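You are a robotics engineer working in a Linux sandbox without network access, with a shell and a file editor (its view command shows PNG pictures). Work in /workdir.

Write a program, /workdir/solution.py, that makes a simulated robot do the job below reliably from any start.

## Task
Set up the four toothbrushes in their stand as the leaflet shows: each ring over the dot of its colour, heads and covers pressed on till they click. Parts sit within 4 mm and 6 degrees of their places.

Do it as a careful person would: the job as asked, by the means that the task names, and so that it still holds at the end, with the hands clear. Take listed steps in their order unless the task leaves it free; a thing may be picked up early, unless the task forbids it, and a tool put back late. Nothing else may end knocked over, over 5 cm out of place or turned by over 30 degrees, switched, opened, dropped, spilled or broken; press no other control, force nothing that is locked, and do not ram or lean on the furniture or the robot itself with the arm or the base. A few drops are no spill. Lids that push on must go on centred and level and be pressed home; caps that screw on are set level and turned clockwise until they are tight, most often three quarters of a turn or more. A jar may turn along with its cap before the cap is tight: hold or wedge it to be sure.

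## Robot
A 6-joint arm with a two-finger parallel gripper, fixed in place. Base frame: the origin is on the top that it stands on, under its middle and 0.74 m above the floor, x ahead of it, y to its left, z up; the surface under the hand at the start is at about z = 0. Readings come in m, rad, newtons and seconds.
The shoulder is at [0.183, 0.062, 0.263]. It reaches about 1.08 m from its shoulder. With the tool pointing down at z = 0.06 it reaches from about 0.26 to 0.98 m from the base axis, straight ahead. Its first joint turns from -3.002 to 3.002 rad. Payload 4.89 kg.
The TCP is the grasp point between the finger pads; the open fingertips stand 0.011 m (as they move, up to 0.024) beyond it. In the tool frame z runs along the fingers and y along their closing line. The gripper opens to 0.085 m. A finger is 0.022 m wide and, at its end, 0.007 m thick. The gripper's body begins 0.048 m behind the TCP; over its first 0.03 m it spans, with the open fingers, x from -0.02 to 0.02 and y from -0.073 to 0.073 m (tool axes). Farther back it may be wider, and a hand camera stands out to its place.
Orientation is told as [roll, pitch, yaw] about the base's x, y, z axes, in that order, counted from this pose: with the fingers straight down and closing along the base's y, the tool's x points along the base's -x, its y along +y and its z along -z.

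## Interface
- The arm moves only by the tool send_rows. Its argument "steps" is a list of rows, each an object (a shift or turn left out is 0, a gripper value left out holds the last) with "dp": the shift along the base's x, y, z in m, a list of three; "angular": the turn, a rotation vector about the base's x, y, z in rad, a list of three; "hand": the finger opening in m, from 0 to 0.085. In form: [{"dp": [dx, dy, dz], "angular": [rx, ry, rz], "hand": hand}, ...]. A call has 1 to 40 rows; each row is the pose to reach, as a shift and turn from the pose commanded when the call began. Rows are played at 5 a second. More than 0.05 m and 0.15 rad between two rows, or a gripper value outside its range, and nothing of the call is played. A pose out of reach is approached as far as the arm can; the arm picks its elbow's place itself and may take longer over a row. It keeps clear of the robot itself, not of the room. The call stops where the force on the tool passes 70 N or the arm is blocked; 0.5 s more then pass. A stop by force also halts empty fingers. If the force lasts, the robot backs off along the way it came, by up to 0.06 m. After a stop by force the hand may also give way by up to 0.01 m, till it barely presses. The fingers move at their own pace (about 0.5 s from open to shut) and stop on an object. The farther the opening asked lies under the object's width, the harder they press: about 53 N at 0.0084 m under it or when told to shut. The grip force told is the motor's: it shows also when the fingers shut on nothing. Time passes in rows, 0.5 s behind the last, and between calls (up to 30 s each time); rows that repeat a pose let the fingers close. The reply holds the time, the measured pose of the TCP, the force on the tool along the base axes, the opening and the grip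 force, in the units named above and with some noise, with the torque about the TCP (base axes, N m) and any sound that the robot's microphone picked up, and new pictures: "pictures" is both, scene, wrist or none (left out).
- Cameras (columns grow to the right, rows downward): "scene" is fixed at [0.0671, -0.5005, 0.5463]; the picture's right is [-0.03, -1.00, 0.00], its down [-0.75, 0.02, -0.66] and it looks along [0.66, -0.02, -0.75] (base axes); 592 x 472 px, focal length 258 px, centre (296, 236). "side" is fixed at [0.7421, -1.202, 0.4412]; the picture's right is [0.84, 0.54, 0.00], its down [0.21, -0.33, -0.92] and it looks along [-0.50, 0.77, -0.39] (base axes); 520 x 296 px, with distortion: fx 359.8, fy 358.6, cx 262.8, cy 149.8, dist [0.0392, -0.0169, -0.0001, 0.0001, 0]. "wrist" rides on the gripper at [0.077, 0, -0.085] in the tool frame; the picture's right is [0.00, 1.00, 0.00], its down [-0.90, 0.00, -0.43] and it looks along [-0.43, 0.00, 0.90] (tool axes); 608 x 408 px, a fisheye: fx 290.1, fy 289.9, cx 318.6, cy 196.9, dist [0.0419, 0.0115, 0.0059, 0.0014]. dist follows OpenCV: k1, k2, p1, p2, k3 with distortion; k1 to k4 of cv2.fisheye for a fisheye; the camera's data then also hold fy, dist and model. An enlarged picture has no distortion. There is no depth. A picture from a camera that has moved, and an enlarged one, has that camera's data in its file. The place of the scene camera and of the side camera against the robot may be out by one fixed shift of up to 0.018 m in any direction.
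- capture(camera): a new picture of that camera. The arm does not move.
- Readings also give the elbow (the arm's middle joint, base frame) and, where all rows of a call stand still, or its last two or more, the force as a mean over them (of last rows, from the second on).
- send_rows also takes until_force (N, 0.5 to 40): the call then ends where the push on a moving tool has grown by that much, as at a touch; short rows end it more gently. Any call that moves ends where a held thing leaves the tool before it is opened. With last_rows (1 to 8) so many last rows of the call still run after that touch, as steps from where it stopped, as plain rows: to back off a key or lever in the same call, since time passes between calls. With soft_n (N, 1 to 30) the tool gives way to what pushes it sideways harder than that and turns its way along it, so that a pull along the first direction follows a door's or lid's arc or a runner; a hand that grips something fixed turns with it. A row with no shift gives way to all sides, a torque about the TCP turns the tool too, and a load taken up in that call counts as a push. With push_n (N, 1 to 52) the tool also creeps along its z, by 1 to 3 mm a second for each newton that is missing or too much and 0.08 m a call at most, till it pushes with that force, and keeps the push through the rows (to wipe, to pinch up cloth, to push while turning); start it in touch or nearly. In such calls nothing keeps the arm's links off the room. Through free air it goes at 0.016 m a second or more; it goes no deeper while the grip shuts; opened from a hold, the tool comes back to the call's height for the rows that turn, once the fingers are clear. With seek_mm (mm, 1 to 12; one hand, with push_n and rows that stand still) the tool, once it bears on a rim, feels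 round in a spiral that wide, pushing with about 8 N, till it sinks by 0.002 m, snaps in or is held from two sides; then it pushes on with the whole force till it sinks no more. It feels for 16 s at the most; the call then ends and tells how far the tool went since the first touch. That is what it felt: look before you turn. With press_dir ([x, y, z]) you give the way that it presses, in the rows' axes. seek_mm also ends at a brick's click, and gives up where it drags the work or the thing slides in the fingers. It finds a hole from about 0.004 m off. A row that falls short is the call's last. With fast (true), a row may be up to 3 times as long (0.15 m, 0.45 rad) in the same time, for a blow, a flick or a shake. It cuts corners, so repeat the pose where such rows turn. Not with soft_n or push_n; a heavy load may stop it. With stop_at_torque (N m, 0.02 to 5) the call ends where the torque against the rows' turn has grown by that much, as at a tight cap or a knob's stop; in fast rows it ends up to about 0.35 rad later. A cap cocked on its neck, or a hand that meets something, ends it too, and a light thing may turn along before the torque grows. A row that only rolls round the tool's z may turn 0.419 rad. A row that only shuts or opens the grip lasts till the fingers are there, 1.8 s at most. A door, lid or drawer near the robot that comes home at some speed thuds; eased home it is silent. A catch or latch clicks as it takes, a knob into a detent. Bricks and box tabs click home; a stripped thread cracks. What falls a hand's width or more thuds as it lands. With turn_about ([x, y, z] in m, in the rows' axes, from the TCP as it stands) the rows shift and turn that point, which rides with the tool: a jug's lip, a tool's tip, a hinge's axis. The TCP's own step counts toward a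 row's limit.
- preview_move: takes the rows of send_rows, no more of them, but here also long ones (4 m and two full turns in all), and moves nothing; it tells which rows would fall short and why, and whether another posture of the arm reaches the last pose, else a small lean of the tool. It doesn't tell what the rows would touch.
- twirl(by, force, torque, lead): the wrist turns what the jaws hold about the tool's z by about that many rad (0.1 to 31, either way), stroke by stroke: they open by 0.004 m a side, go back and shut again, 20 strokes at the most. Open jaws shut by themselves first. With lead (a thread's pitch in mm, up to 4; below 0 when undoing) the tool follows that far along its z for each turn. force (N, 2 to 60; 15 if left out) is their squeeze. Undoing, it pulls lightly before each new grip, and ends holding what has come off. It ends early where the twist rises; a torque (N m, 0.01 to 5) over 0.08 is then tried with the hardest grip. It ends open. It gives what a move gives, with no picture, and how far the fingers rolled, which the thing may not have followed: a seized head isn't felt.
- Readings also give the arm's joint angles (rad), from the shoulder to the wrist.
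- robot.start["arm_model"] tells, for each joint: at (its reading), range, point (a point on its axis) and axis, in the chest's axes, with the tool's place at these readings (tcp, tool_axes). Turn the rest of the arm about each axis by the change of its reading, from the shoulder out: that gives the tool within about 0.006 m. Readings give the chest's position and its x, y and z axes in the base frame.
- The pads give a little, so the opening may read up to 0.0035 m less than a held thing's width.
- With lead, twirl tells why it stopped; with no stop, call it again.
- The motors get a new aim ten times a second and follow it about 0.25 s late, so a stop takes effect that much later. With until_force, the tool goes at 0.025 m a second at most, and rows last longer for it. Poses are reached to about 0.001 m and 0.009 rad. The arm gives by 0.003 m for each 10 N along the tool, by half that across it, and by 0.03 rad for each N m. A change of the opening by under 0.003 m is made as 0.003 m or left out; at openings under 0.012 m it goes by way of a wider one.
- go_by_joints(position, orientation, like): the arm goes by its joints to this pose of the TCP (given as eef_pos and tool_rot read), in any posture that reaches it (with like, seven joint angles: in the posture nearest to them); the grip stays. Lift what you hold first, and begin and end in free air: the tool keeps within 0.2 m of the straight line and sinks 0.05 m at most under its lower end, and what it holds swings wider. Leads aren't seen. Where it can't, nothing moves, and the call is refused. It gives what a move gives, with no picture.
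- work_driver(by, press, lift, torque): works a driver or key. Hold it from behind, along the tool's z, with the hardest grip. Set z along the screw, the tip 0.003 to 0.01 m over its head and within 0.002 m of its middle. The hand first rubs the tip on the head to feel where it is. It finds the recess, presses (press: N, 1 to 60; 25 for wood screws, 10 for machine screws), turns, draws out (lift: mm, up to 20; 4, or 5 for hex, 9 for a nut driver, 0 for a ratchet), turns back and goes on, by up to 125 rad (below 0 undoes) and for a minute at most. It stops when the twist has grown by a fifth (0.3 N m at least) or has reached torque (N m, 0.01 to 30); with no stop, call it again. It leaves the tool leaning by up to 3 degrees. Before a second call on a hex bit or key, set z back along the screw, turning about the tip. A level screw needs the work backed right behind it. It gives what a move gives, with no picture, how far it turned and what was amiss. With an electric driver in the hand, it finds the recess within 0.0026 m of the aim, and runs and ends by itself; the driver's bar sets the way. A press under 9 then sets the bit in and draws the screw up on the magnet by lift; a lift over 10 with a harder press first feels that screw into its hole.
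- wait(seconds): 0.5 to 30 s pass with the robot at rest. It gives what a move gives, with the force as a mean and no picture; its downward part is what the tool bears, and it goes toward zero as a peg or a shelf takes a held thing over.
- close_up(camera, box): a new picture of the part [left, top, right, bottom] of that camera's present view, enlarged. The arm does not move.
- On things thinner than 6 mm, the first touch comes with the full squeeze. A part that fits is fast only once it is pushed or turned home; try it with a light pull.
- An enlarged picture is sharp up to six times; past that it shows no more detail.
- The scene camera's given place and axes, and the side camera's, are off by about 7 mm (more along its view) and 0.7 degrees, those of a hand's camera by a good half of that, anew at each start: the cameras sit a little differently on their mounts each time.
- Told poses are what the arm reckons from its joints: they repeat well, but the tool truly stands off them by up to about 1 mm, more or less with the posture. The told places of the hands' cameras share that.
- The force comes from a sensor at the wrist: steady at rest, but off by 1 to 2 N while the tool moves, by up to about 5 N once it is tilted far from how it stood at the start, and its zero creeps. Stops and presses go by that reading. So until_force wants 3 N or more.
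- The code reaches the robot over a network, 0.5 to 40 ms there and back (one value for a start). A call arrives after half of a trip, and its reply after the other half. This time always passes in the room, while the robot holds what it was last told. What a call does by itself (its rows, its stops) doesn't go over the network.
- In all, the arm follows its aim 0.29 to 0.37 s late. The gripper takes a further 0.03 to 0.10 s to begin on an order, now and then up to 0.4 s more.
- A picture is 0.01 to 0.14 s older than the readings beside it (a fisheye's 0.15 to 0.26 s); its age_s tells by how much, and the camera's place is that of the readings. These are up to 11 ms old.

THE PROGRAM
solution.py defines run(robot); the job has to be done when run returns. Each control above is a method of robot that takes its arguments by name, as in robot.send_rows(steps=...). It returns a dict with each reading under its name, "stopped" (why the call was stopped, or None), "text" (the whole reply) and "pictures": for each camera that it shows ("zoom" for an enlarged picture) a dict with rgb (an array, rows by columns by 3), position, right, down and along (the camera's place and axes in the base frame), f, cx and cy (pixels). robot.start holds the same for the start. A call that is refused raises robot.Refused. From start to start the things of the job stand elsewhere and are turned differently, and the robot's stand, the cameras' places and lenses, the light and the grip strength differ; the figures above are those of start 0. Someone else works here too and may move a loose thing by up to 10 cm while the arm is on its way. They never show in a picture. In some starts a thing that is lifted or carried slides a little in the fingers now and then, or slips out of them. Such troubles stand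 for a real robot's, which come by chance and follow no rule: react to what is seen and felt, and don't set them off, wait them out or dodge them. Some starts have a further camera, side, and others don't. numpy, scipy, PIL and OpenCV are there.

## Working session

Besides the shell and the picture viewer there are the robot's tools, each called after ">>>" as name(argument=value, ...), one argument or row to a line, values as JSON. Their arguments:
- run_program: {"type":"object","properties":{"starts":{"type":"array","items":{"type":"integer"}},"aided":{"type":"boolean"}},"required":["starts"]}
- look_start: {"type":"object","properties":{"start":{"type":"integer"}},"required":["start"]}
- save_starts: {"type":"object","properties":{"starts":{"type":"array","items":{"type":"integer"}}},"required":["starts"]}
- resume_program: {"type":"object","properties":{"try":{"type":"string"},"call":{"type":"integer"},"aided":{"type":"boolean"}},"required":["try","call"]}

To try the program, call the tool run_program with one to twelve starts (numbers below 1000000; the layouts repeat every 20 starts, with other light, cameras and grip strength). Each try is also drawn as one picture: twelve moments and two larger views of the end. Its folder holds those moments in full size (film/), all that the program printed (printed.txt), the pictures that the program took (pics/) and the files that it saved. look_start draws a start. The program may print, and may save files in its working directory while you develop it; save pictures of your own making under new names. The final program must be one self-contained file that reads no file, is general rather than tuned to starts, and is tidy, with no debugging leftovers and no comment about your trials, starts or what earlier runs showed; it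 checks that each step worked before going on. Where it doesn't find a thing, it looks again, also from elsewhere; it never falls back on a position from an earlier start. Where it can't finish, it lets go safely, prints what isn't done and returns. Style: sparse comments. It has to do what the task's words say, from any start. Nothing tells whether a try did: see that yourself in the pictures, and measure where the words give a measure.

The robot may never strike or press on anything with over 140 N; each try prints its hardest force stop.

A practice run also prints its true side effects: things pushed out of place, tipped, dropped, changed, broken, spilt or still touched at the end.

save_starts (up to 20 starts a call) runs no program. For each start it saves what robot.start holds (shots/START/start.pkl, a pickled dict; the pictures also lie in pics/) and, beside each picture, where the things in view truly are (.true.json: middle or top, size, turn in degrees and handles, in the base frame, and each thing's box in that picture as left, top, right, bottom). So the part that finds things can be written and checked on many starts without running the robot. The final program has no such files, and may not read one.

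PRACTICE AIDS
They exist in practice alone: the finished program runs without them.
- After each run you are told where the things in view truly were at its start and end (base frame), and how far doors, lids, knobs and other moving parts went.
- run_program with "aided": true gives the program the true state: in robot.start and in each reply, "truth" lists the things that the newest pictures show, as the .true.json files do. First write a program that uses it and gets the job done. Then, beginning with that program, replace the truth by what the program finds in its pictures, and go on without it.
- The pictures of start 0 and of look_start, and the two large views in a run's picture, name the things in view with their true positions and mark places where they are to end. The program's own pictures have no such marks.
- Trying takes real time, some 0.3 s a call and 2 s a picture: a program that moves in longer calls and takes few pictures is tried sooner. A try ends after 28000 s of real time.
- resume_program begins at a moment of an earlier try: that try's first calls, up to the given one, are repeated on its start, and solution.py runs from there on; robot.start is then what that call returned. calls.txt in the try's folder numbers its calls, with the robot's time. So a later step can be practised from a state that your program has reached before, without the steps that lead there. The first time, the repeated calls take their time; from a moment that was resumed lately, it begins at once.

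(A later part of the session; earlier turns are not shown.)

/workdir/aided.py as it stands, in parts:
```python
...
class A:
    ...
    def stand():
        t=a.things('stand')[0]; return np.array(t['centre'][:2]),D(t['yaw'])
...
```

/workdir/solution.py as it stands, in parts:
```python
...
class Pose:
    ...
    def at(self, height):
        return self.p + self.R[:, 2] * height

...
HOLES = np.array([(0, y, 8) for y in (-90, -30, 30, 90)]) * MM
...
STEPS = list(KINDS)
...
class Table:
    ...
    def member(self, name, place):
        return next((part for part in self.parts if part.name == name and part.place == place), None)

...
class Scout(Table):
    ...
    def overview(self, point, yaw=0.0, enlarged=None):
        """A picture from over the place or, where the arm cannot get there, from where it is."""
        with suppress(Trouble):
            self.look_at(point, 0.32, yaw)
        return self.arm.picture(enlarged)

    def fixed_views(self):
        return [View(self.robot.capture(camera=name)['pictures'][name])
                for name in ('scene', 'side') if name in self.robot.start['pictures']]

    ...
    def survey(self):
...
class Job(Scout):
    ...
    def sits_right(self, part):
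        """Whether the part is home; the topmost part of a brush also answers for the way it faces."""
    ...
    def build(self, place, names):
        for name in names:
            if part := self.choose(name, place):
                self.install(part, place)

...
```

```bash
cd /workdir; sed -n 541,1077p src/h_job.py
```

```text
        seen = []
        for yaw, needed in ((0.5, 0), (-1.2, 1), (2.4, 2)):
            if self.locate(part, yaw):
                seen.append(part.middle)
            if len(seen) == 2 or len(seen) < needed:
                break
        return len(seen) == 2 and np.linalg.norm(seen[0] - seen[1]) < 0.004

    def locate_lying(self, part):
        views = []
        for side in (1, -1):
            self.look_at(part.middle, 0.24, part.pose.heading + side * 1.0, -10 * DEG)
            views.append(self.arm.picture(part.box(margin=0.02)))
        pose, share = fit_lying(part.shape, part.pose, views, self.others(part))
        if share < part.kind.lying_fit or not self.has_colour(part, pose, views[0]):
            return False
        part.pose = pose
        return True

    def confirm(self, part):
        """Makes sure that the part is where it should be, if need be from another side."""
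        yaw = tool_angles(self.arm.tool.R)[0]
        if not (self.locate_lying(part) if part.lying else self.locate(part) or self.locate(part, yaw + 1)):
            part.lose()
            raise Trouble('it is not where it was')
        self.find_face(part)

    def find_face(self, part):
        """Looks at a standing handle from side after side till its button has shown."""
        for side in (0, 2, -2, 1, -1, 3):
            if part.face_unseen and not part.lying:
                self.locate(part, part.pose.yaw + np.pi + side)


# ---------------------------------------------------------------- the job

class Job(Scout):
    def __init__(self, robot):
        super().__init__(robot)
        self.faults = {}

    # taking a part

    def plan_grip(self, part, goal):
        """The best way to hold a standing part, as the tool's pose in the part's frame."""
        kind, tip = part.kind, finger_tip(part.kind.width)
        line = np.linspace(kind.low, kind.high, 12)[:, None] * Z
        grips, costs = [], []
        for azimuth, lean, offset in itertools.product(
                np.arange(24) * 15 * DEG, np.radians([0, 12, -12, 22, -22, 32, -32]), np.arange(-12, 13, 3) * MM):
            axes = tool_axes(azimuth, lean)
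            end = turn(Z * azimuth)[:, 0] * offset + Z * (kind.low + 0.011 * abs(np.sin(lean)))
            grip = Pose(end - axes[:, 2] * tip, axes)
            x, _, z = grip.inverse()(line).T
            touch = (np.abs(x) < 0.0085) & (z < tip + 1e-6) & (z > tip - 0.036)
            on_button = part.name == 'handle' and abs(np.sin(azimuth)) > 0.75
            if touch.mean() > 0.55 and not on_button:
                grips.append(grip)
                costs.append(abs(lean) * 6 + 4 * (1 - touch.mean()) + 250 * abs(x[touch].mean())
                             + (2 if kind.faced else 0.3) * np.cos(azimuth) + part.shyness(part.pose @ grip))
        room = self.room([part.pose @ grip for grip in grips], part, part.pose)
        if kind.faced:
            room = np.minimum(room, self.room([goal @ grip for grip in grips], part, goal))
        for i in np.argsort(np.array(costs) + (np.maximum(0.008 - room, 0) / 0.0025) ** 2):
            tool = part.pose @ grips[i]
            there = [goal.shifted(Z * z) @ grips[i] for z in (0, 0.06)] if kind.faced else []
            if room[i] > 0.5 * MM and self.arm.reaches(*there, tool.shifted(part.way_out), tool):
                return grips[i]
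        raise HemmedIn('there is no way to take hold of it')

    def hover(self, part, tool):
        self.arm.opening = part.kind.opening
        self.travel(tool.shifted(part.way_out))

    def grasp(self, part, tool):
        arm = self.arm
        self.hover(part, tool)
        if not arm.follow([tool], step=0.005, hold=1, until_force=5):
            part.bumps.append(tool)
            raise Trouble('the fingers met something on the way down')
        arm.grip(part.kind.squeeze)
        if abs(arm.width - part.kind.width) > 0.003:
            arm.grip(part.kind.opening)
            raise Trouble('the fingers did not close on it')
        self.held, self.in_hand = part, arm.tool.inverse() @ part.pose
        self.in_hand.p[1] = 0

    def pick(self, part, goal):
        for _ in range(3):
            grip, before = self.plan_grip(part, goal), part.pose
            self.hover(part, part.pose @ grip)
            self.confirm(part)
            if apart(part.pose, before) < 0.003:
                break
        self.grasp(part, part.pose @ grip)

    def see_held(self, view):
        """Measures how the part now sits in the fingers; tells by how much it has moved, if that shows."""
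        part, tool = self.held, self.arm.tool
        before = tool @ self.in_hand
        frame = np.array([np.cross(tool.R[:, 1], before.R[:, 2]), tool.R[:, 1], before.R[:, 2]]).T
        spread = (0.002, 0.001, 0.002, 0.01, 0.02, 0.2 if part.kind.faced else 1e-4)
        across = lattice(1.5 * MM, 0.5 * MM, frame.T[1:2])
        fits = []
        for tilt, reach, slide in ((0, 2, 0), (0, 4, 14), *((tilt, 3, 8) for tilt in (3, -3, 7, -7, 12, -12))):
            shifts = combine(across, lattice(reach * MM, 0.6 * MM, frame.T[:1]),
                             lattice(slide * MM, 2 * MM, frame.T[2:]))
            start = before.swung(tool.at(0.012), tool.R[:, 1] * tilt * DEG)
            pose, _ = search(part.shape, [start], shifts, [view], 0.5 * MM)
            fits.append(best_fit(refine(part.shape, spun, [view], spread, frame=frame)
                                 for spun in likely_spins(part.shape, pose, [view], 48 * DEG)))
            if fits[-1][1] > part.kind.good_fit:
                break
        pose, share = best_fit(fits)
        if share < part.kind.least_fit:
            return None
        pose = part.faced(pose, view)
        self.in_hand = tool.inverse() @ pose
        return apart(pose, before)

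    def release(self):
        arm, part, held = self.arm, self.held, self.arm.tool @ self.in_hand
        part.pose, part.face_unseen, self.held = held, part.name == 'handle', None
        if not part.lying:
            part.pose = upright(held.p, held.yaw)
            if part.place is None:
                part.pose.p[2] = self.floor(held.p)
            elif part.fast or not part.kind.clicks:
                part.pose.p[2] = self.home(part, part.place).p[2]
        arm.grip(part.kind.opening)
        arm.follow([arm.tool.shifted(part.way_out)], step=0.02, hold=1)

    # standing up what has fallen

    def links_clear(self, tool):
        """Whether the arm can lean the tool like that with its wrist clear of everything."""
        joints = self.arm.solve(tool)
        if joints is None or not self.arm.reaches(*(tool.shifted(Z * z) for z in (0.04, 0.08, 0.14, 0.2, 0))):
            return False
        pivots = self.arm.chain(joints)[2]
        links = np.linspace(pivots[2:5], pivots[3:6], 8).reshape(-1, 3)
        return links[:, 2].min() > 0.07 and clearance(links, self.blocks()) > 0.058

    def plan_rescue(self, part):
        """A grip on a lying part, and whether it leaves the hand over the top once the part is upright."""
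        kind, pose, tip = part.kind, part.pose, finger_tip(part.kind.width)
        hand, closed = hand_points(kind.opening), hand_points(kind.width)
        heights = np.linspace(min(0.01, kind.high / 3), min(0.075, kind.high - MM), 7)
        tools, costs, stands = [], [], []
        for lean, roll, side, height, depth in itertools.product(
                np.radians([-40, -20, 0, 12, 22, 30, 38, 46, 56]), np.radians([0, 12, -12, 24, -24]), (1, -1),
                heights, np.minimum([0.011, 0.007, 0.004], part.shape.radius - 2 * MM)):
            level = tool_axes(pose.heading + np.pi * (side < 0), side * lean)
            axes = turn(pose.R[:, 2] * roll) @ level
            corner = pose.at(height) + depth * unit(axes[:, 2] - axes[:, 2] @ pose.R[:, 2] * pose.R[:, 2])
            tools.append(Pose(corner - axes @ (-np.sign(side * lean) * 0.011, 0, tip), axes))
            drop = max(0.0, 2 * MM - pose.inverse()(tools[-1](closed))[:, 2].min())
            stands.append(lean > 0.3 and drop < 0.012)
            costs.append(2 * abs(roll) + abs(lean - 0.7) - 300 * depth + 20 * abs(height - part.shape.length / 2)
                         + (drop / MM if stands[-1] else 25) + part.shyness(tools[-1]))
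        points = np.array([(pose.inverse() @ tool)(hand) for tool in tools])
        room = np.minimum(self.low_room(tools, part, kind.hand), clearance(points, Part(part.name, Pose()).blocks()))
        for i in np.argsort(costs + (np.maximum(0.005 - room, 0) / 0.0015) ** 2):
            if room[i] > 0.5 * MM and self.links_clear(tools[i]):
                return tools[i], stands[i]
        raise HemmedIn('there is no way to take hold of it')

    def stand_up(self, part):
        """Where the hand has no room to stand a lying part up at once, it first lays it down elsewhere."""
        for _ in range(3):
            tool, stands = self.plan_rescue(part)
            self.go_up()
            self.travel(tool.shifted(0.2 * Z))
            self.grasp(part, tool)
            self.park(stands)
            if stands:
                return
            self.confirm(part)
        raise Trouble('it could not be stood up')

    def open_spots(self, part):
        """Shifts that take a part along the floor to where the hand has more room, the best first."""
        pose, kind = part.pose, part.kind
        axis = np.linspace(pose.p, pose.at(part.shape.length), 24) * (1, 1, 0)
        paths = np.array([np.arange(17)[:, None] * 0.005 * turn(Z * a)[:, 0] for a in np.arange(24) * 15 * DEG])
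        gaps = clearance(axis + paths[:, :, None], self.walls(part))
        free = np.minimum.accumulate(gaps, 1) > min(gaps[0, 0], part.shape.radius) - MM
        shifts = paths[:, 1:][free[:, 1:]]
        ends = pose.at((kind.low + kind.high) / 2 if part.lying else 0) * (1, 1, 0) + shifts
        ends[:, 2] = self.floor(ends) + 0.004
        yaws = pose.heading + np.arange(0, 360, 180 if part.lying else 45) * DEG
        tools = [Pose(end - axes[:, 2] * finger_tip(kind.opening), axes) for end in ends
                 for axes in [tool_axes(yaw, 0, roll) for yaw in yaws for roll in (0, 0.1, -0.1)]]
        room = self.low_room(tools, part, kind.hand).reshape(len(ends), -1).max(1) if tools else np.zeros(0)
        return shifts[np.argsort(0.05 * np.linalg.norm(shifts, axis=1) - np.minimum(room, 0.006))]

    def plan_drag(self, part):
        """A pose in which the shut fingertips bear on the part, and a stroke that draws it into the open.
        A lying part rolls under the fingertips by half of what they move across it."""
        crests, axis = [part.pose.at(part.shape.length)], part.pose.R[:, 2]
        if part.lying:
            crests = [part.pose.at(part.kind.high * t) + Z * part.shape.radius for t in (0.2, 0.55, 0.9)]
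        tilts = np.radians([0, 14, -14, 28, -28])
        for shift in self.open_spots(part)[:12:3]:
            across = (shift - shift @ axis * axis) * part.lying
            share = min(1.0, 0.012 / (np.linalg.norm(across) + 1e-9))
            stroke, lead = (shift + across) * share, across * share / 2
            tools, costs = [], []
            for yaw, lean, roll, crest in itertools.product(np.arange(8) * np.pi / 4, tilts, tilts, crests):
                axes = tool_axes(part.pose.heading + yaw, lean, roll)
                tools.append(Pose(crest - lead - finger_tip(0) * axes[:, 2], axes))
                costs.append(8 * (abs(lean) + abs(roll)) + 300 * abs(lead @ axes[:, 1]) + part.shyness(tools[-1]))
            room = np.min([self.low_room([tool.shifted(stroke * t) for tool in tools], part, hand_points(0))
                           for t in (0, 0.5, 1)], 0)
            for i in np.argsort(costs + (np.maximum(0.005 - room, 0) / 0.0015) ** 2):
                if room[i] > MM and self.links_clear(tools[i]):
                    return tools[i], stroke
        raise Trouble('there is no way to get at it')

    def drag(self, part):
        """Draws a part that cannot be gripped away from what hems it in."""
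        arm, lightly = self.arm, {'push_n': 4, 'press_dir': [0, 0, -1]}
        tool, stroke = self.plan_drag(part)
        part.bumps.append(tool)
        self.go_up()
        arm.opening = 0.0
        self.travel(tool.shifted(0.2 * Z))
        arm.follow([tool.shifted(0.06 * Z)], hold=0)
        if arm.follow([tool.shifted(0.008 * Z)], step=0.005, hold=0, until_force=5):
            arm.follow([arm.tool], hold=8, **lightly)
            arm.follow([arm.tool.shifted(stroke)], step=0.003, **lightly)
        part.pose = part.pose.shifted(stroke / 2)
        part.lose()

    def parking(self, spot, yaw, stands):
        """The tool's pose that has the held part standing or lying on the spot."""
        part, fingers = self.held, self.in_hand.R[2]
        rest = Pose() if stands else laid(part.shape).spun(-np.arctan2(fingers[1], fingers[0]))
        tool = upright(spot, yaw) @ rest @ self.in_hand.inverse()
        return tool.shifted(Z * max(0.0, MM - tool(hand_points(part.kind.width))[:, 2].min()))

    def can_stand_up(self, part, pose):
        part.pose = pose
        with suppress(HemmedIn):
            return self.plan_rescue(part)[1]

    def park(self, stands=True):
        """Puts the held part on a bare spot and lets go of it."""
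        arm, part = self.arm, self.held
        self.go_up()
        hull = np.vstack([hand_points(part.kind.opening), body_points(part.shape, self.in_hand)])
        blocks = self.blocks()
        yaws = sorted(np.arange(12) * np.pi / 6, key=lambda a: apart(self.parking(X, a, stands), Pose(X, arm.tool.R)))
        for spot, yaw in itertools.product(self.free_spots(arm.tool.p), yaws):
            tool = self.parking(spot, yaw, stands)
            if (clearance(tool(hull), blocks) > 0.015 and self.links_clear(tool)
                    and (stands or self.can_stand_up(part, tool @ self.in_hand))):
                break
        else:
            raise Trouble('there is no room to put it down')
        self.travel(tool.shifted(0.2 * Z))
        arm.follow([tool.shifted(0.03 * Z)])
        if stands:
            self.see_held(arm.picture(part.box(arm.tool @ self.in_hand)))
            tool = self.parking(spot, (arm.tool @ self.in_hand).yaw, stands)
        arm.follow([tool.shifted(0.012 * Z)])
        arm.follow([tool.shifted(-0.004 * Z)], step=0.002, until_force=3)
        part.place = None
        self.release()
        self.go_up()

    # putting a part on

    def best_turn(self, part, goal):
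        """How far the goal must turn for the hand's sake; a round part goes on with the camera in front."""
        spins = np.arange(-18, 18) * 10 * DEG
        tools = [goal.spun(a) @ self.in_hand.inverse() for a in spins]
        room = self.room(tools, part, goal)
        if part.kind.faced:
            costs = np.abs(spins) + 10 * (room < 2 * MM)
        else:
            facing = np.cos([tool_angles(tool.R)[0] - self.stand.yaw for tool in tools])
            costs = (np.maximum(0.012 - room, 0) / 0.003) ** 2 + facing
        for i in np.argsort(costs):
            if self.arm.reaches(tools[i].shifted(Z * (part.kind.gate - part.kind.seat + 0.03)), tools[i]):
                return spins[i]
        raise Trouble('its place is out of reach')

    def see_target(self, part, place, view):
        """Where the part's way in truly is, as a shift from where it should be."""
        if part.name == 'handle':
            pose, share = fit_level(STAND, self.stand, view, 0.006, 1.5 * DEG, self.others())
            if share < 0.4:
                raise Trouble('the stand is not where it was')
            return (pose(HOLES[place]) - self.stand(HOLES[place])) * (1, 1, 0)
        below = self.member('head' if part.name == 'cover' else 'handle', place)
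        others, start = self.others(below), self.home(below, place)
        start = upright([*below.pose.p[:2], start.p[2]], below.pose.yaw)
        pose, _ = search(below.shape, [start], lattice(4 * MM, 0.5 * MM), [view], 0.4 * MM, others)
        spread = (0.002, 0.002, 1e-4, below.kind.sway, below.kind.sway, 0.05)
        pose, share = refine(below.shape, pose, [view], spread, others=others)
        if share < below.kind.least_fit:
            raise Trouble('the brush is not where it was')
        return (pose.at(part.kind.gate - below.kind.seat) - self.stand(HOLES[place])) * (1, 1, 0)

    def carry(self, part, place):
        """Brings the part over its place and measures both. Returns the pose that it is to take."""
        arm, kind, home = self.arm, part.kind, self.home(part, place)
        goal = home.spun(self.best_turn(part, home))
        for higher in (0, 0.006, 0.012, 0.003):
            self.travel(goal.shifted(Z * (kind.gate - kind.seat + 0.028 + higher)) @ self.in_hand.inverse())
            if arm.width < kind.width - 0.004:
                raise Dropped('it slipped out of the fingers')
            below = self.stand(DOTS[place]) if part.name == 'handle' else part.box(goal.shifted(-0.015 * Z))
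            view = arm.picture(np.vstack([part.box(arm.tool @ self.in_hand), below]))
            moved = self.see_held(view)
            off = self.see_target(part, place, view)
            if moved is not None and moved < 0.003:
                break
            if kind.faced:
                goal = home.spun(self.best_turn(part, home))
        return goal.shifted(off)

    def height(self, goal):
        return (self.arm.tool @ self.in_hand).p[2] - goal.p[2]

    def enter(self, part, goal):
        """Lowers the part through its way in; tells whether it went. A cover keeps off the bristles at first."""
        arm, kind = self.arm, part.kind
        bias = self.stand.R[:, 0] * kind.bias
        above = goal.shifted(bias + Z * (kind.gate - kind.seat + 2 * MM)) @ self.in_hand.inverse()
        arm.follow([above], step=0.02, hold=1)
        arm.settle(above, self.in_hand.p)
        free = arm.force[2]
        arm.shift(-6 * MM * Z)
        if arm.force[2] - free < 3:
            inside = arm.tool.shifted(Z * (kind.slack - self.height(goal)) - bias)
            arm.follow([inside], step=0.003, hold=1, until_force=5)
            if self.height(goal) < max(kind.slack, -0.002) + 0.0045:
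                return True
        arm.follow([above], step=0.02, hold=0)
        return False

    def put(self, part, place):
        """Where the part meets an edge, the robot looks again and feels round for the way in."""
        circle = np.array([(np.cos(a), np.sin(a), 0) for a in np.arange(6) * np.pi / 3]) * MM
        part.place = None
        self.arm.follow([self.arm.tool.shifted(part.way_out)], step=0.015, hold=1)
        for offsets in ([0], [0, *circle], [0, *2 * circle]):
            goal = self.carry(part, place)
            if any(self.enter(part, goal.shifted(off)) for off in offsets):
                part.place = place
                return
        raise Trouble('it would not go in')

    def twist(self, angle):
        """Turns the held part about its axis, as far towards that angle as the hand can follow; tells how far."""
        part, held = self.held, self.arm.tool @ self.in_hand
        tools = [held.spun(a) @ self.in_hand.inverse() for a in np.linspace(0, angle, int(abs(angle) / 0.1) + 2)[1:]]
        rooms = self.room(tools, part, held)
        free = [room > MM and self.arm.solve(tool) is not None for tool, room in zip(tools, rooms)]
        tools = tools[:(free + [False]).index(False)]
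        if tools:
            self.arm.follow(tools, hold=1)
        return wrap((self.arm.tool @ self.in_hand).yaw - held.yaw)

    def face(self, part):
        """Turns the part on its place to face the front; tells whether it does."""
        for _ in range(3):
            self.see_held(self.arm.picture(part.box(self.arm.tool @ self.in_hand)))
            angle = wrap(self.stand.yaw - (self.arm.tool @ self.in_hand).yaw)
            if abs(angle) > DEG:
                self.twist(angle)
            if abs(angle) < 3 * DEG:
                return True
        return False

    def press(self, part):
        arm, home = self.arm, self.home(part, part.place)
        free, clicks = arm.force[2], arm.clicks
        while arm.force[2] - free < (10 if arm.clicks > clicks else 52) and self.height(home) > -0.007:
            arm.shift(-4 * MM * Z)
        part.fast = arm.clicks > clicks
        arm.send([Pose([*arm.aim.p[:2], arm.tool.p[2]], arm.aim.R)] * 2)

    def tamp(self, ring, place):
        """Pushes a ring that hangs askew on its handle down onto its seat."""
        arm, home = self.arm, self.member('handle', place).pose @ upright(Z * ring.kind.seat)
        arm.opening = 0.0145
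        self.in_hand = Pose(Z * (ring.shape.length + finger_tip(arm.opening)), DOWN).inverse()
        tool = home.spun(self.best_turn(ring, home)) @ self.in_hand.inverse()
        self.travel(tool.shifted(0.04 * Z))
        arm.follow([tool], step=0.002, hold=0, until_force=6)
        ring.lose()

    # checking

    def misturns(self, place):
        """How far the handle, and the head once it is fast, face away from the front."""
        parts = [self.member(name, place) for name in ('handle', 'head')]
        return [wrap(part.pose.yaw - self.stand.yaw) for part in parts if part and part.fast == part.kind.clicks]

    def check_handle(self, place, side=None):
        """Measures the handle anew; a head that is fast has turned with it."""
        handle, head = self.member('handle', place), self.member('head', place)
        before, handle.face_unseen = handle.pose.yaw, True
        seen = self.locate(handle, side)
        self.find_face(handle)
        if head and head.fast:
            head.pose = head.pose.spun(handle.pose.yaw - before)
        for part in self.parts:
            if not seen and handle.face_unseen and part.place == place:
                part.lose()

    def sits_right(self, part):
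        """Whether the part is home; the topmost part of a brush also answers for the way it faces."""
        if part.place is None or not self.is_on(part.name, part.place):
            return False
        turns = self.misturns(part.place)
        straight = abs(np.mean(turns)) < 2.5 * DEG and np.abs(turns).max() < 5.5 * DEG
        later = STEPS[STEPS.index(part.name) + 1:]
        covered = any(self.is_on(name, part.place) and KINDS[name].clicks for name in later)
        home = np.linalg.norm(part.pose.p - self.home(part, part.place).p) < 3.5 * MM
        return covered or home and (straight or part.name == 'ring')

    # the whole

    def choose(self, name, place):
        """The part that is on that brush already, else a fallen one, else the nearest."""
        colour = list(self.dots)[place]
        free = [part for part in self.parts
                if part.name == name and part.place is None and part.colour in (None, colour) and part.tries > 0]
        return self.member(name, place) or min(free, default=None, key=lambda part: (
            not (part.lost or part.lying), np.linalg.norm(part.pose.p - self.stand.p)))

    def fit_on(self, part, place):
        if part.name == 'ring' and self.is_over(part, place) and not self.member('head', place):
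            self.tamp(part, place)
        if part.lost:
            self.search_for(part, place)
            if part.place is not None and (part.name == 'ring' or self.sits_right(part)):
                return
        elif part.lying:
            self.confirm(part)
        if part.lying:
            self.stand_up(part)
        self.pick(part, self.home(part, place))
        if part.fast:
            turned = self.twist(-np.mean(self.misturns(place)))
            for other in (self.member('handle', place), self.member('head', place)):
                other.pose = other.pose.spun(turned)
        else:
            if part.place is None:
                self.put(part, place)
            if (not part.kind.faced or self.face(part)) and part.kind.clicks:
                self.press(part)
        self.release()
        if part.name != 'handle':
            self.check_handle(place)
        self.confirm(part)

    def recover(self, part, place, trouble):
        """Leaves the hand empty and high, and looks what has changed."""
        self.wary = True
        if self.held and isinstance(trouble, Dropped):
            part.pose, self.held = self.arm.tool @ self.in_hand, None
            part.lose()
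            self.arm.grip(part.kind.opening)
        elif self.held and part.place is not None:
            self.release()
        elif isinstance(trouble, HemmedIn) and (part.lying or part.name == 'ring'):
            self.drag(part)
        self.go_up()
        self.review()
        if self.held:
            self.park()
        if part.name != 'handle' and self.is_on('handle', place):
            self.check_handle(place, self.stand.yaw + np.pi)

    def install(self, part, place):
        """Works on one part of one brush till it sits right or its tries are used up."""
        trouble = None
        while trouble or part.tries > 0 and self.is_ready(part.name, place) and not self.sits_right(part):
            try:
                if trouble:
                    self.recover(part, place, trouble)
                    trouble = None
                else:
                    part.tries -= 1
                    self.fit_on(part, place)
            except Trouble as error:
                part.tries -= 5 if isinstance(error, Missing) else bool(trouble)
                trouble = self.faults[part.name, place] = error
                if part.tries < -8:
                    raise

    def build(self, place, names):
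        for name in names:
            if part := self.choose(name, place):
                self.install(part, place)

    def work(self):
        """Each step of the leaflet is done on all four brushes, after a check of the steps before it."""
        self.survey()
        far_first = np.argsort(-np.linalg.norm(self.stand(HOLES) - self.trays[0].p, axis=1))
        for step, place in itertools.product(range(len(STEPS)), far_first):
            self.build(place, STEPS[:step + 1])
        for place in range(4):
            if self.is_on('handle', place):
                self.check_handle(place, self.stand.yaw + np.pi)
            self.build(place, STEPS)
        self.overview(self.stand.at(0.15))

    def give_up(self):
        """Sets down what the hand still holds, and lifts the hand."""
        with suppress(Trouble):
            if self.held:
                self.arm.follow([self.arm.tool.shifted(-self.arm.tool.p[2] * Z)], step=0.005, until_force=4)
                self.release()
        self.go_up()

    def report(self):
        for (place, colour), name in itertools.product(enumerate(self.dots or ()), STEPS):
            part = self.member(name, place)
            if not (part and self.sits_right(part)):
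                otherwise = 'it does not sit right' if part else 'it was not put on'
                print(f'The {name} of the {colour} brush is not done: {self.faults.get((name, place), otherwise)}.')


def run(robot):
    job = Job(robot)
    try:
        job.work()
    except Exception as trouble:
        print(f'The job is not finished: {trouble}.')
        job.give_up()
    job.report()
```

```bash
cd /workdir; for f in dbg.py x_cfg.py x_drop.py x_two.py summ.py mc.py build.py go.sh; do echo "#### $f"; cat $f; done; ls runs | tail -20
```

```text
#### dbg.py
# ---- development wrapper: records calls, pictures and fits
import pickle as _pk, time as _tm, traceback as _tb
np.set_printoptions(precision=1,suppress=True,linewidth=220)
_L=[]; _S=dict(truth=None,t=0,n=0,job=None,depth=0,cpu=_tm.process_time())
_F=open('trace.txt','w')
def _say(*a): print('%3d'%_S['n'],' '*_S['depth'],*a,file=_F); _F.flush()
def _show(p): return '%s yaw %.1f tilt %.1f'%(p.p*1000,p.yaw/DEG,p.tilt/DEG) if p else None
_K={}
def _watch(T,at=None):
    j=_S['job']
    for t in T:
        c=np.array(t['centre']); known=_K.setdefault(t['name'],[])
        if j and j.held and j.held.name in t['name'] and at is not None and np.linalg.norm(c-at)<np.linalg.norm(j.in_hand.at(j.held.shape.length/2))+0.01: continue
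        if not any(np.linalg.norm(c-k)<0.004 for k in known):
            known.append(c)
            if _S['n']>0 and not (j and j.stand and c[2]>0.07 and np.linalg.norm((j.stand(HOLES)-c)[:,:2],axis=1).min()<0.005 and t['tilt']<5): _say('NEW',t['name'],c*1000,t['yaw'],t['tilt'])
class _Robot:
    def __init__(s,r): s.Refused=r.Refused; s.r=r; s.start=r.start; _S['truth']=r.start.get('truth'); _watch(_S['truth'] or [])
    def __getattr__(s,n):
        def f(**k):
            r=getattr(s.r,n)(**k); _S['n']+=1
            if r.get('truth'): _S['truth']=r['truth']; _watch(r['truth'],np.array(r.get('eef_pos') or (_S['job'].arm.tool.p if _S['job'] else [0,0,0])))
            if n=='send_rows':
                _say('.',len(k['steps']),'rows',np.array(r['eef_pos'])*1000,'F',np.array(r['contact_force']),'w %.1f'%(r['gripper_width']*1000),r.get('heard') or '',(r['stopped'] or '')[:70])
            if n in('capture','close_up'):
                pic=list(r['pictures'].values())[0]; j=_S['job']
                _L.append(dict(pic={a:b for a,b in pic.items() if a!='rgb'},png=cv2.imencode('.jpg',pic['rgb'][...,::-1],[1,97,cv2.IMWRITE_JPEG_SAMPLING_FACTOR,cv2.IMWRITE_JPEG_SAMPLING_FACTOR_444])[1].tobytes(),n=_S['n'],truth=_S['truth'],camera=k['camera'],fits=[],mount=j.arm.mount,tool=(j.arm.tool.p,j.arm.tool.R),width=j.arm.width,held=j.held and (j.held.name,j.in_hand.p.copy(),j.in_hand.R)))
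                _say('picture',len(_L)-1)
            return r
        return f
_refine=refine
def refine(shape,pose,views,spread,*a,**k):
    out=_refine(shape,pose,views,spread,*a,**k)
    name=next(n for n,s in {**SHAPES,'stand':STAND,'tray':TRAY,'stem':STEM,'leaflet':LEAFLET}.items() if s is shape)
    mid=out[0].at(shape.length/2); T=[t for t in _S['truth'] or [] if name.replace('stem','head') in t['name']]; extra=''
    if T:
        t=min(T,key=lambda t:np.linalg.norm(t['centre']-mid)); extra='| err %s yaw %.1f (tilt %s)'%((mid-t['centre'])*1000,wrap(out[0].yaw+np.pi/2-t['yaw']*DEG)/DEG,t['tilt'])
    _say('fit',name,_show(out[0]),'share %.2f'%out[1],extra)
    if _L: _L[-1]['fits'].append((name,out[0].p,out[0].R,out[1]))
    return out
_calibrate=calibrate
def calibrate(*a):
    out=_calibrate(*a); _say('mount',out[0][:3]/DEG,out[0][3:]*1000,_show(out[1])); return out
def _brief(x):
    if isinstance(x,Part): return (x.colour or '')+x.name
    if isinstance(x,Pose): return _show(x)
    if isinstance(x,View): return ''
    if isinstance(x,list): return [_brief(y) for y in x]
    if isinstance(x,float): return '%.4f'%x
    if isinstance(x,np.ndarray): return x*1000
    return x
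def _trace(name):
    f=getattr(Job,name)
    def g(s,*a,**k):
        _S['job']=s; _say('>',name,*[_brief(x) for x in a if not isinstance(x,Pose)]); _S['depth']+=1
        try:
            out=f(s,*a,**k)
            if name=='plan_grip': _say('= grip',out.p*1000,tool_angles(out.R)/DEG)
            elif out is not None: _say('=',_brief(out))
            return out
        except Trouble as e:
            _say('!',repr(e)); raise
        finally: _S['depth']-=1
    setattr(Job,name,g)
for _n,_f in [*vars(Scout).items(),*vars(Job).items()]:
    if callable(_f) and _n not in ('has_colour','hull','bodies','is_taken','can_stand_up','is_over','is_open','open_spots','build','report','find_face','is_on','do_step','misturns','links_clear','parking','hover','sits_right','go_up','loose_things','__init__','blocks','others','route','travel','viewpoint','look_at','overview','guesses','fence','furnish','floor','home','room','rise','member','height','fixed_views','best_spin','choose') and not _n.startswith('_'): _trace(_n)
_run=run
def run(robot):
    t=_tm.time()
    try: _run(_Robot(robot))
    except Exception: print(_tb.format_exc()[-200:]); _say(_tb.format_exc())
    finally:
        _pk.dump(_L,open('log.pkl','wb')); print('real %.0f s, cpu %.0f s, pictures %d'%(_tm.time()-t,_tm.process_time()-_S['cpu'],len(_L)))
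_see_button=see_button
def see_button(pose,view):
    out=_see_button(pose,view); T=[t for t in _S['truth'] or [] if 'handle' in t['name']]
    t=T and min(T,key=lambda t:np.linalg.norm(t['centre']-pose.at(0.0735)))
    _say('button',out and '%.1f'%(out.yaw/DEG),'err %.1f'%(wrap(out.yaw+np.pi/2-t['yaw']*DEG)/DEG) if out and t else ''); return out
#### x_cfg.py
SEED=5; LIFT=0.0; WOB=0.003; NSTEPS=2; ODDS=dict(handle=1,ring=0,head=0,cover=0)
#### x_drop.py
# ---- development wrapper: lets parts go on the way
_rng=np.random.default_rng(SEED); _done=set(); _send=Arm.send; _put=Job.put; _plan=dict(left=None)
def _put2(s,part,place):
    key=(part.name,place)
    if key not in _done and _rng.random()<ODDS[part.name]:
        _plan['left']='lift' if _rng.random()<LIFT else 'carry'
    _done.add(key); _plan['calls']=0
    try: return _put(s,part,place)
    finally: _plan['left']=None
def _send2(s,poses,**o):
    if _plan['left']:
        _plan['calls']+=1
        if _plan['calls']==(1 if _plan['left']=='lift' else 2):
            k=int(_rng.integers(1,max(2,len(poses)-1))); k=k if _plan['left']!='lift' else max(k,min(3,len(poses)-2)); wob=np.r_[_rng.uniform(-WOB,WOB,2),0]*(_plan['left']=='lift'); poses=[p.shifted(wob*(i>=k-1)) for i,p in enumerate(poses)]; _plan['left']=None; job=_S['job']; poses=poses[:k+3]
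            rows=[{'dp':(p.p-s.aim.p).tolist(),'angular':turn_of(p.R@s.aim.R.T).tolist(),'hand':s.opening if i<k else job.held.kind.width+0.006} for i,p in enumerate(poses)]
            _say('LET GO',job.held.name,'row',k,poses[k].p*1000)
            try: s.read(s.robot.send_rows(steps=rows))
            except s.robot.Refused: return _send(s,poses,**o)
            s.aim=s.tool
            raise Dropped('test drop')
    return _send(s,poses,**o)
Job.put=_put2; Arm.send=_send2
_run2=run
def run(robot):
    global _rng
    _rng=np.random.default_rng(SEED+int(robot.start['pictures']['scene']['rgb'][::7,::7].sum())); _run2(robot)
#### x_two.py
def _work(s):
    s.survey()
    for step, place in itertools.product(range(NSTEPS), range(4)):
        s.build(place, STEPS[:step + 1])
    s.overview(s.stand.at(0.15)); s.fixed_views()
def _report(s):
    print('NOT DONE:',[(n,p,str(s.faults.get((n,p)))) for p in range(4) for n in STEPS[:NSTEPS] if not (s.member(n,p) and s.sits_right(s.member(n,p)))])
Job.work=_work; Job.report=_report
_search_for=Job.search_for
def _search2(s,part,place):
    try: return _search_for(s,part,place)
    except Missing: part.tries-=6; raise
Job.search_for=_search2
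#### summ.py
import sys,re,glob
for d in sorted(glob.glob('/workdir/runs/%s_start*'%sys.argv[1]),key=lambda d:int(d.split('start')[-1])):
    L=open(d+'/trace.txt').read().split('\n'); print('==',d.split('/')[-1]); cur=''; out=[]; last=''; stack=[]; per={}
    for l in L:
        t=l[4:].strip() if len(l)>4 else ''; n=l[:4].strip()
        if t.startswith('> install'): cur=t[10:]
        if t.startswith('LET GO'): out.append('%s [%s] %s'%(n,cur,t))
        if t.startswith('> '):
            stack=[t.split()[1]]
            if stack[0] in('enter','fit_on','carry','search_for','stand_up','park','twist','review','drag'): per.setdefault(cur,{}).setdefault(stack[0],0); per[cur][stack[0]]+=1
        if t.startswith('!') and t!=last: out.append('%s [%s] %s'%(n,cur,t[2:70]))
        if t.startswith('NEW') and len(sys.argv)>2: out.append('%s [%s] %s'%(n,cur,t))
        if 'Traceback' in l or 'Error' in l: out.append(l[:150])
        m=re.match(r'= (0\.\d+)$',t)
        if m and stack==['see_held'] and float(m[1])>0.003: out.append('%s [%s] slid %s'%(n,cur,m[1]))
        if t=='= None' and stack==['see_held']: out.append('%s [%s] unseen'%(n,cur))
        last=t
    for k,v in per.items():
        odd={a:b for a,b in v.items() if b>1 or a not in('enter','fit_on','carry','twist')}
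        if odd: out.append('   %s: %s'%(k,' '.join('%s×%d'%i for i in odd.items())))
    print('\n'.join(out[:40]+out[40:][-6:]))
#### mc.py
from plan import *
import time,collections,re
from multiprocessing import Pool
LEAF={1:(33.8,-608.9,-11.09),3:(125.9,-599.9,-5.05),6:(118.6,-619.4,-6.76),15:(46.1,-501,-1.38),0:(84.7,-528,-7.05),2:(129.4,-492,-14.69),4:(111.8,-620.8,-1.11),5:(117.9,-513.7,2.95),7:(95.5,-583.5,-1.72),8:(83.5,-596.6,-0.69),9:(117.9,-520,-6.93),10:(135.9,-569.3,-15.75)}
class Stop(Exception): pass
def setup(lay,rng):
    j=job_of(lay); g=LEAF[lay]; pose=j.leaflet=upright((g[0]*MM,g[1]*MM,0),g[2]*DEG)
    j.fixtures[:1]=[Block(pose@upright(-0.45*X),(0.3,0.7),0.01,0.295),Block(pose@BOARD@upright(-0.07*X),(0.07,0.212),MM,0.275)]
    order=np.argsort(-np.linalg.norm(j.stand(HOLES)-j.trays[0].p,axis=1)); k=rng.integers(4)
    for place in order[:k]:
        p=j.choose('handle',place); p.pose,p.place=j.home(p,place),place
    return j,j.choose('handle',order[k]),order[k]
def gap(j,part,pose):
    axis=np.linspace(pose.p,pose.at(0.112),16)
    return min([w.beside(axis).min() for w in j.blocks(part) if w.top>j.floor(pose.at(0.07))+MM])-part.shape.radius
def trial(a):
    lay,kind,seed=a; rng=np.random.default_rng(seed); j,part,place=setup(lay,rng)
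    for _ in range(999):
        if kind=='leaf': mid=j.leaflet((0.0145+rng.uniform(0,0.003),rng.uniform(-0.2,0.2),0)); yaw=j.leaflet.yaw+np.pi/2+np.pi*rng.integers(2)
        elif kind=='stand': mid=j.stand((rng.choice([-1,1])*(0.0525+rng.uniform(0,0.003)),rng.uniform(-0.12,0.12),0)); yaw=j.stand.yaw+np.pi/2+np.pi*rng.integers(2)
        elif kind=='tray': mid=j.trays[0]((rng.uniform(-0.02,0.06),rng.uniform(-0.04,0.06),0)); yaw=j.trays[0].yaw+np.pi/2+np.pi*rng.integers(2)+rng.normal(0,0.15)
        else: mid=j.stand.p+(rng.uniform(-0.25,0.25),rng.uniform(-0.35,0.25),0); yaw=rng.uniform(0,7)
        mid=mid*(1,1,0); mid[2]=j.floor(mid); part.pose=upright(mid,yaw)@laid(part.shape)
        if gap(j,part,part.pose)>-0.001 and j.is_open(part.middle): break
    else: return kind,'skip',a
    log=''; where=(part.middle[:2]*1000).round()
    for it in range(8):
        try:
            tool,stands=j.plan_rescue(part)
        except HemmedIn:
            try: tool,stroke=j.plan_drag(part)
            except Trouble: return kind,log+'NOWAY',a,where
            part.bumps.append(tool); log+='d'
            ax=part.pose.R[:,2]; move=(stroke@ax*ax+stroke)/2
            for s in range(10):
                new=part.pose.shifted(move/10)
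                if gap(j,part,new)<-0.0015: break
                part.pose=new
            continue
        top=tool.shifted(0.2*Z); j.arm.tool=j.arm.aim=top; j.arm.joints=j.arm.solve(top); j.held,j.in_hand=part,tool.inverse()@part.pose; goals=[]
        def tr(g): goals.append(g); raise Stop
        j.travel=tr; j.go_up=lambda:None
        try: j.park(stands)
        except Stop: pass
        except Trouble: return kind,log+'NOPARK',a,where
        j.held=None; part.pose=goals[0].shifted(-0.2*Z)@j.in_hand
        bad=sum(j.arm.solve(p) is None for p in j.route(goals[0],j.arm.solve(goals[0])))
        log+=('S' if stands else 'l')+('!'*(bad>2))
        if stands:
            part.pose=upright(part.pose.p*(1,1,0),rng.uniform(0,7))
            try: j.plan_grip(part,j.home(part,place))
            except Trouble: log+='NOGRIP'
            return kind,log,a,where
    return kind,log+'STUCK',a,where
if __name__=='__main__':
    n=int(sys.argv[1]); kinds=sys.argv[2].split(','); lays=list(LEAF)
    with Pool(2) as p: r=p.map(trial,[(lays[i%12],k,i) for k in kinds for i in range(n)],1)
    for k in kinds: print(k,collections.Counter(x[1] for x in r if x[0]==k))
    for x in r:
        if re.search('NO|STUCK',x[1]): print(x)
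#### build.py
import glob,sys
src=''.join(open(f).read() for f in sorted(glob.glob('/workdir/src/[a-h]_*.py')))
for extra in sys.argv[1:]: src+='\n\n'+open(extra).read()
open('/workdir/solution.py','w').write(src)
#### go.sh
#!/bin/sh
cd /workdir; PYTHONPATH=/workdir python3 /tmp/e.py && python3 build.py ${1:-dbg.py} && python3 -c "import solution" && echo built
048_start2
048_start3
048_start4
048_start5
048_start6
048_start7
048_start8
048_start9
049_start295
050_start1
050_start10
050_start15
050_start2
050_start3
050_start4
050_start5
050_start6
050_start8
050_start9
051_start6
```

```bash
cd /workdir; cat > x_two.py <<'EOF'
def _work(s):
    s.survey()
    far_first = np.argsort(-np.linalg.norm(s.stand(HOLES) - s.trays[0].p, axis=1))
    for step, place in itertools.product(range(NSTEPS), far_first):
        s.build(place, STEPS[:step + 1])
    s.overview(s.stand.at(0.15)); s.fixed_views()
def _report(s):
    print('NOT DONE:',[(n,p,str(s.faults.get((n,p)))) for p in range(4) for n in STEPS[:NSTEPS] if not (s.member(n,p) and s.sits_right(s.member(n,p)))])
Job.work=_work; Job.report=_report
_search_for=Job.search_for
def _search2(s,part,place):
    try: return _search_for(s,part,place)
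    except Missing: part.tries-=6; raise
Job.search_for=_search2
EOF
echo "SEED=7; LIFT=0.0; WOB=0.003; NSTEPS=2; ODDS=dict(handle=0.75,ring=0,head=0,cover=0)" > x_cfg.py
python3 build.py dbg.py x_cfg.py x_drop.py x_two.py && python3 -c "import solution" && echo built
```

```text
built
```

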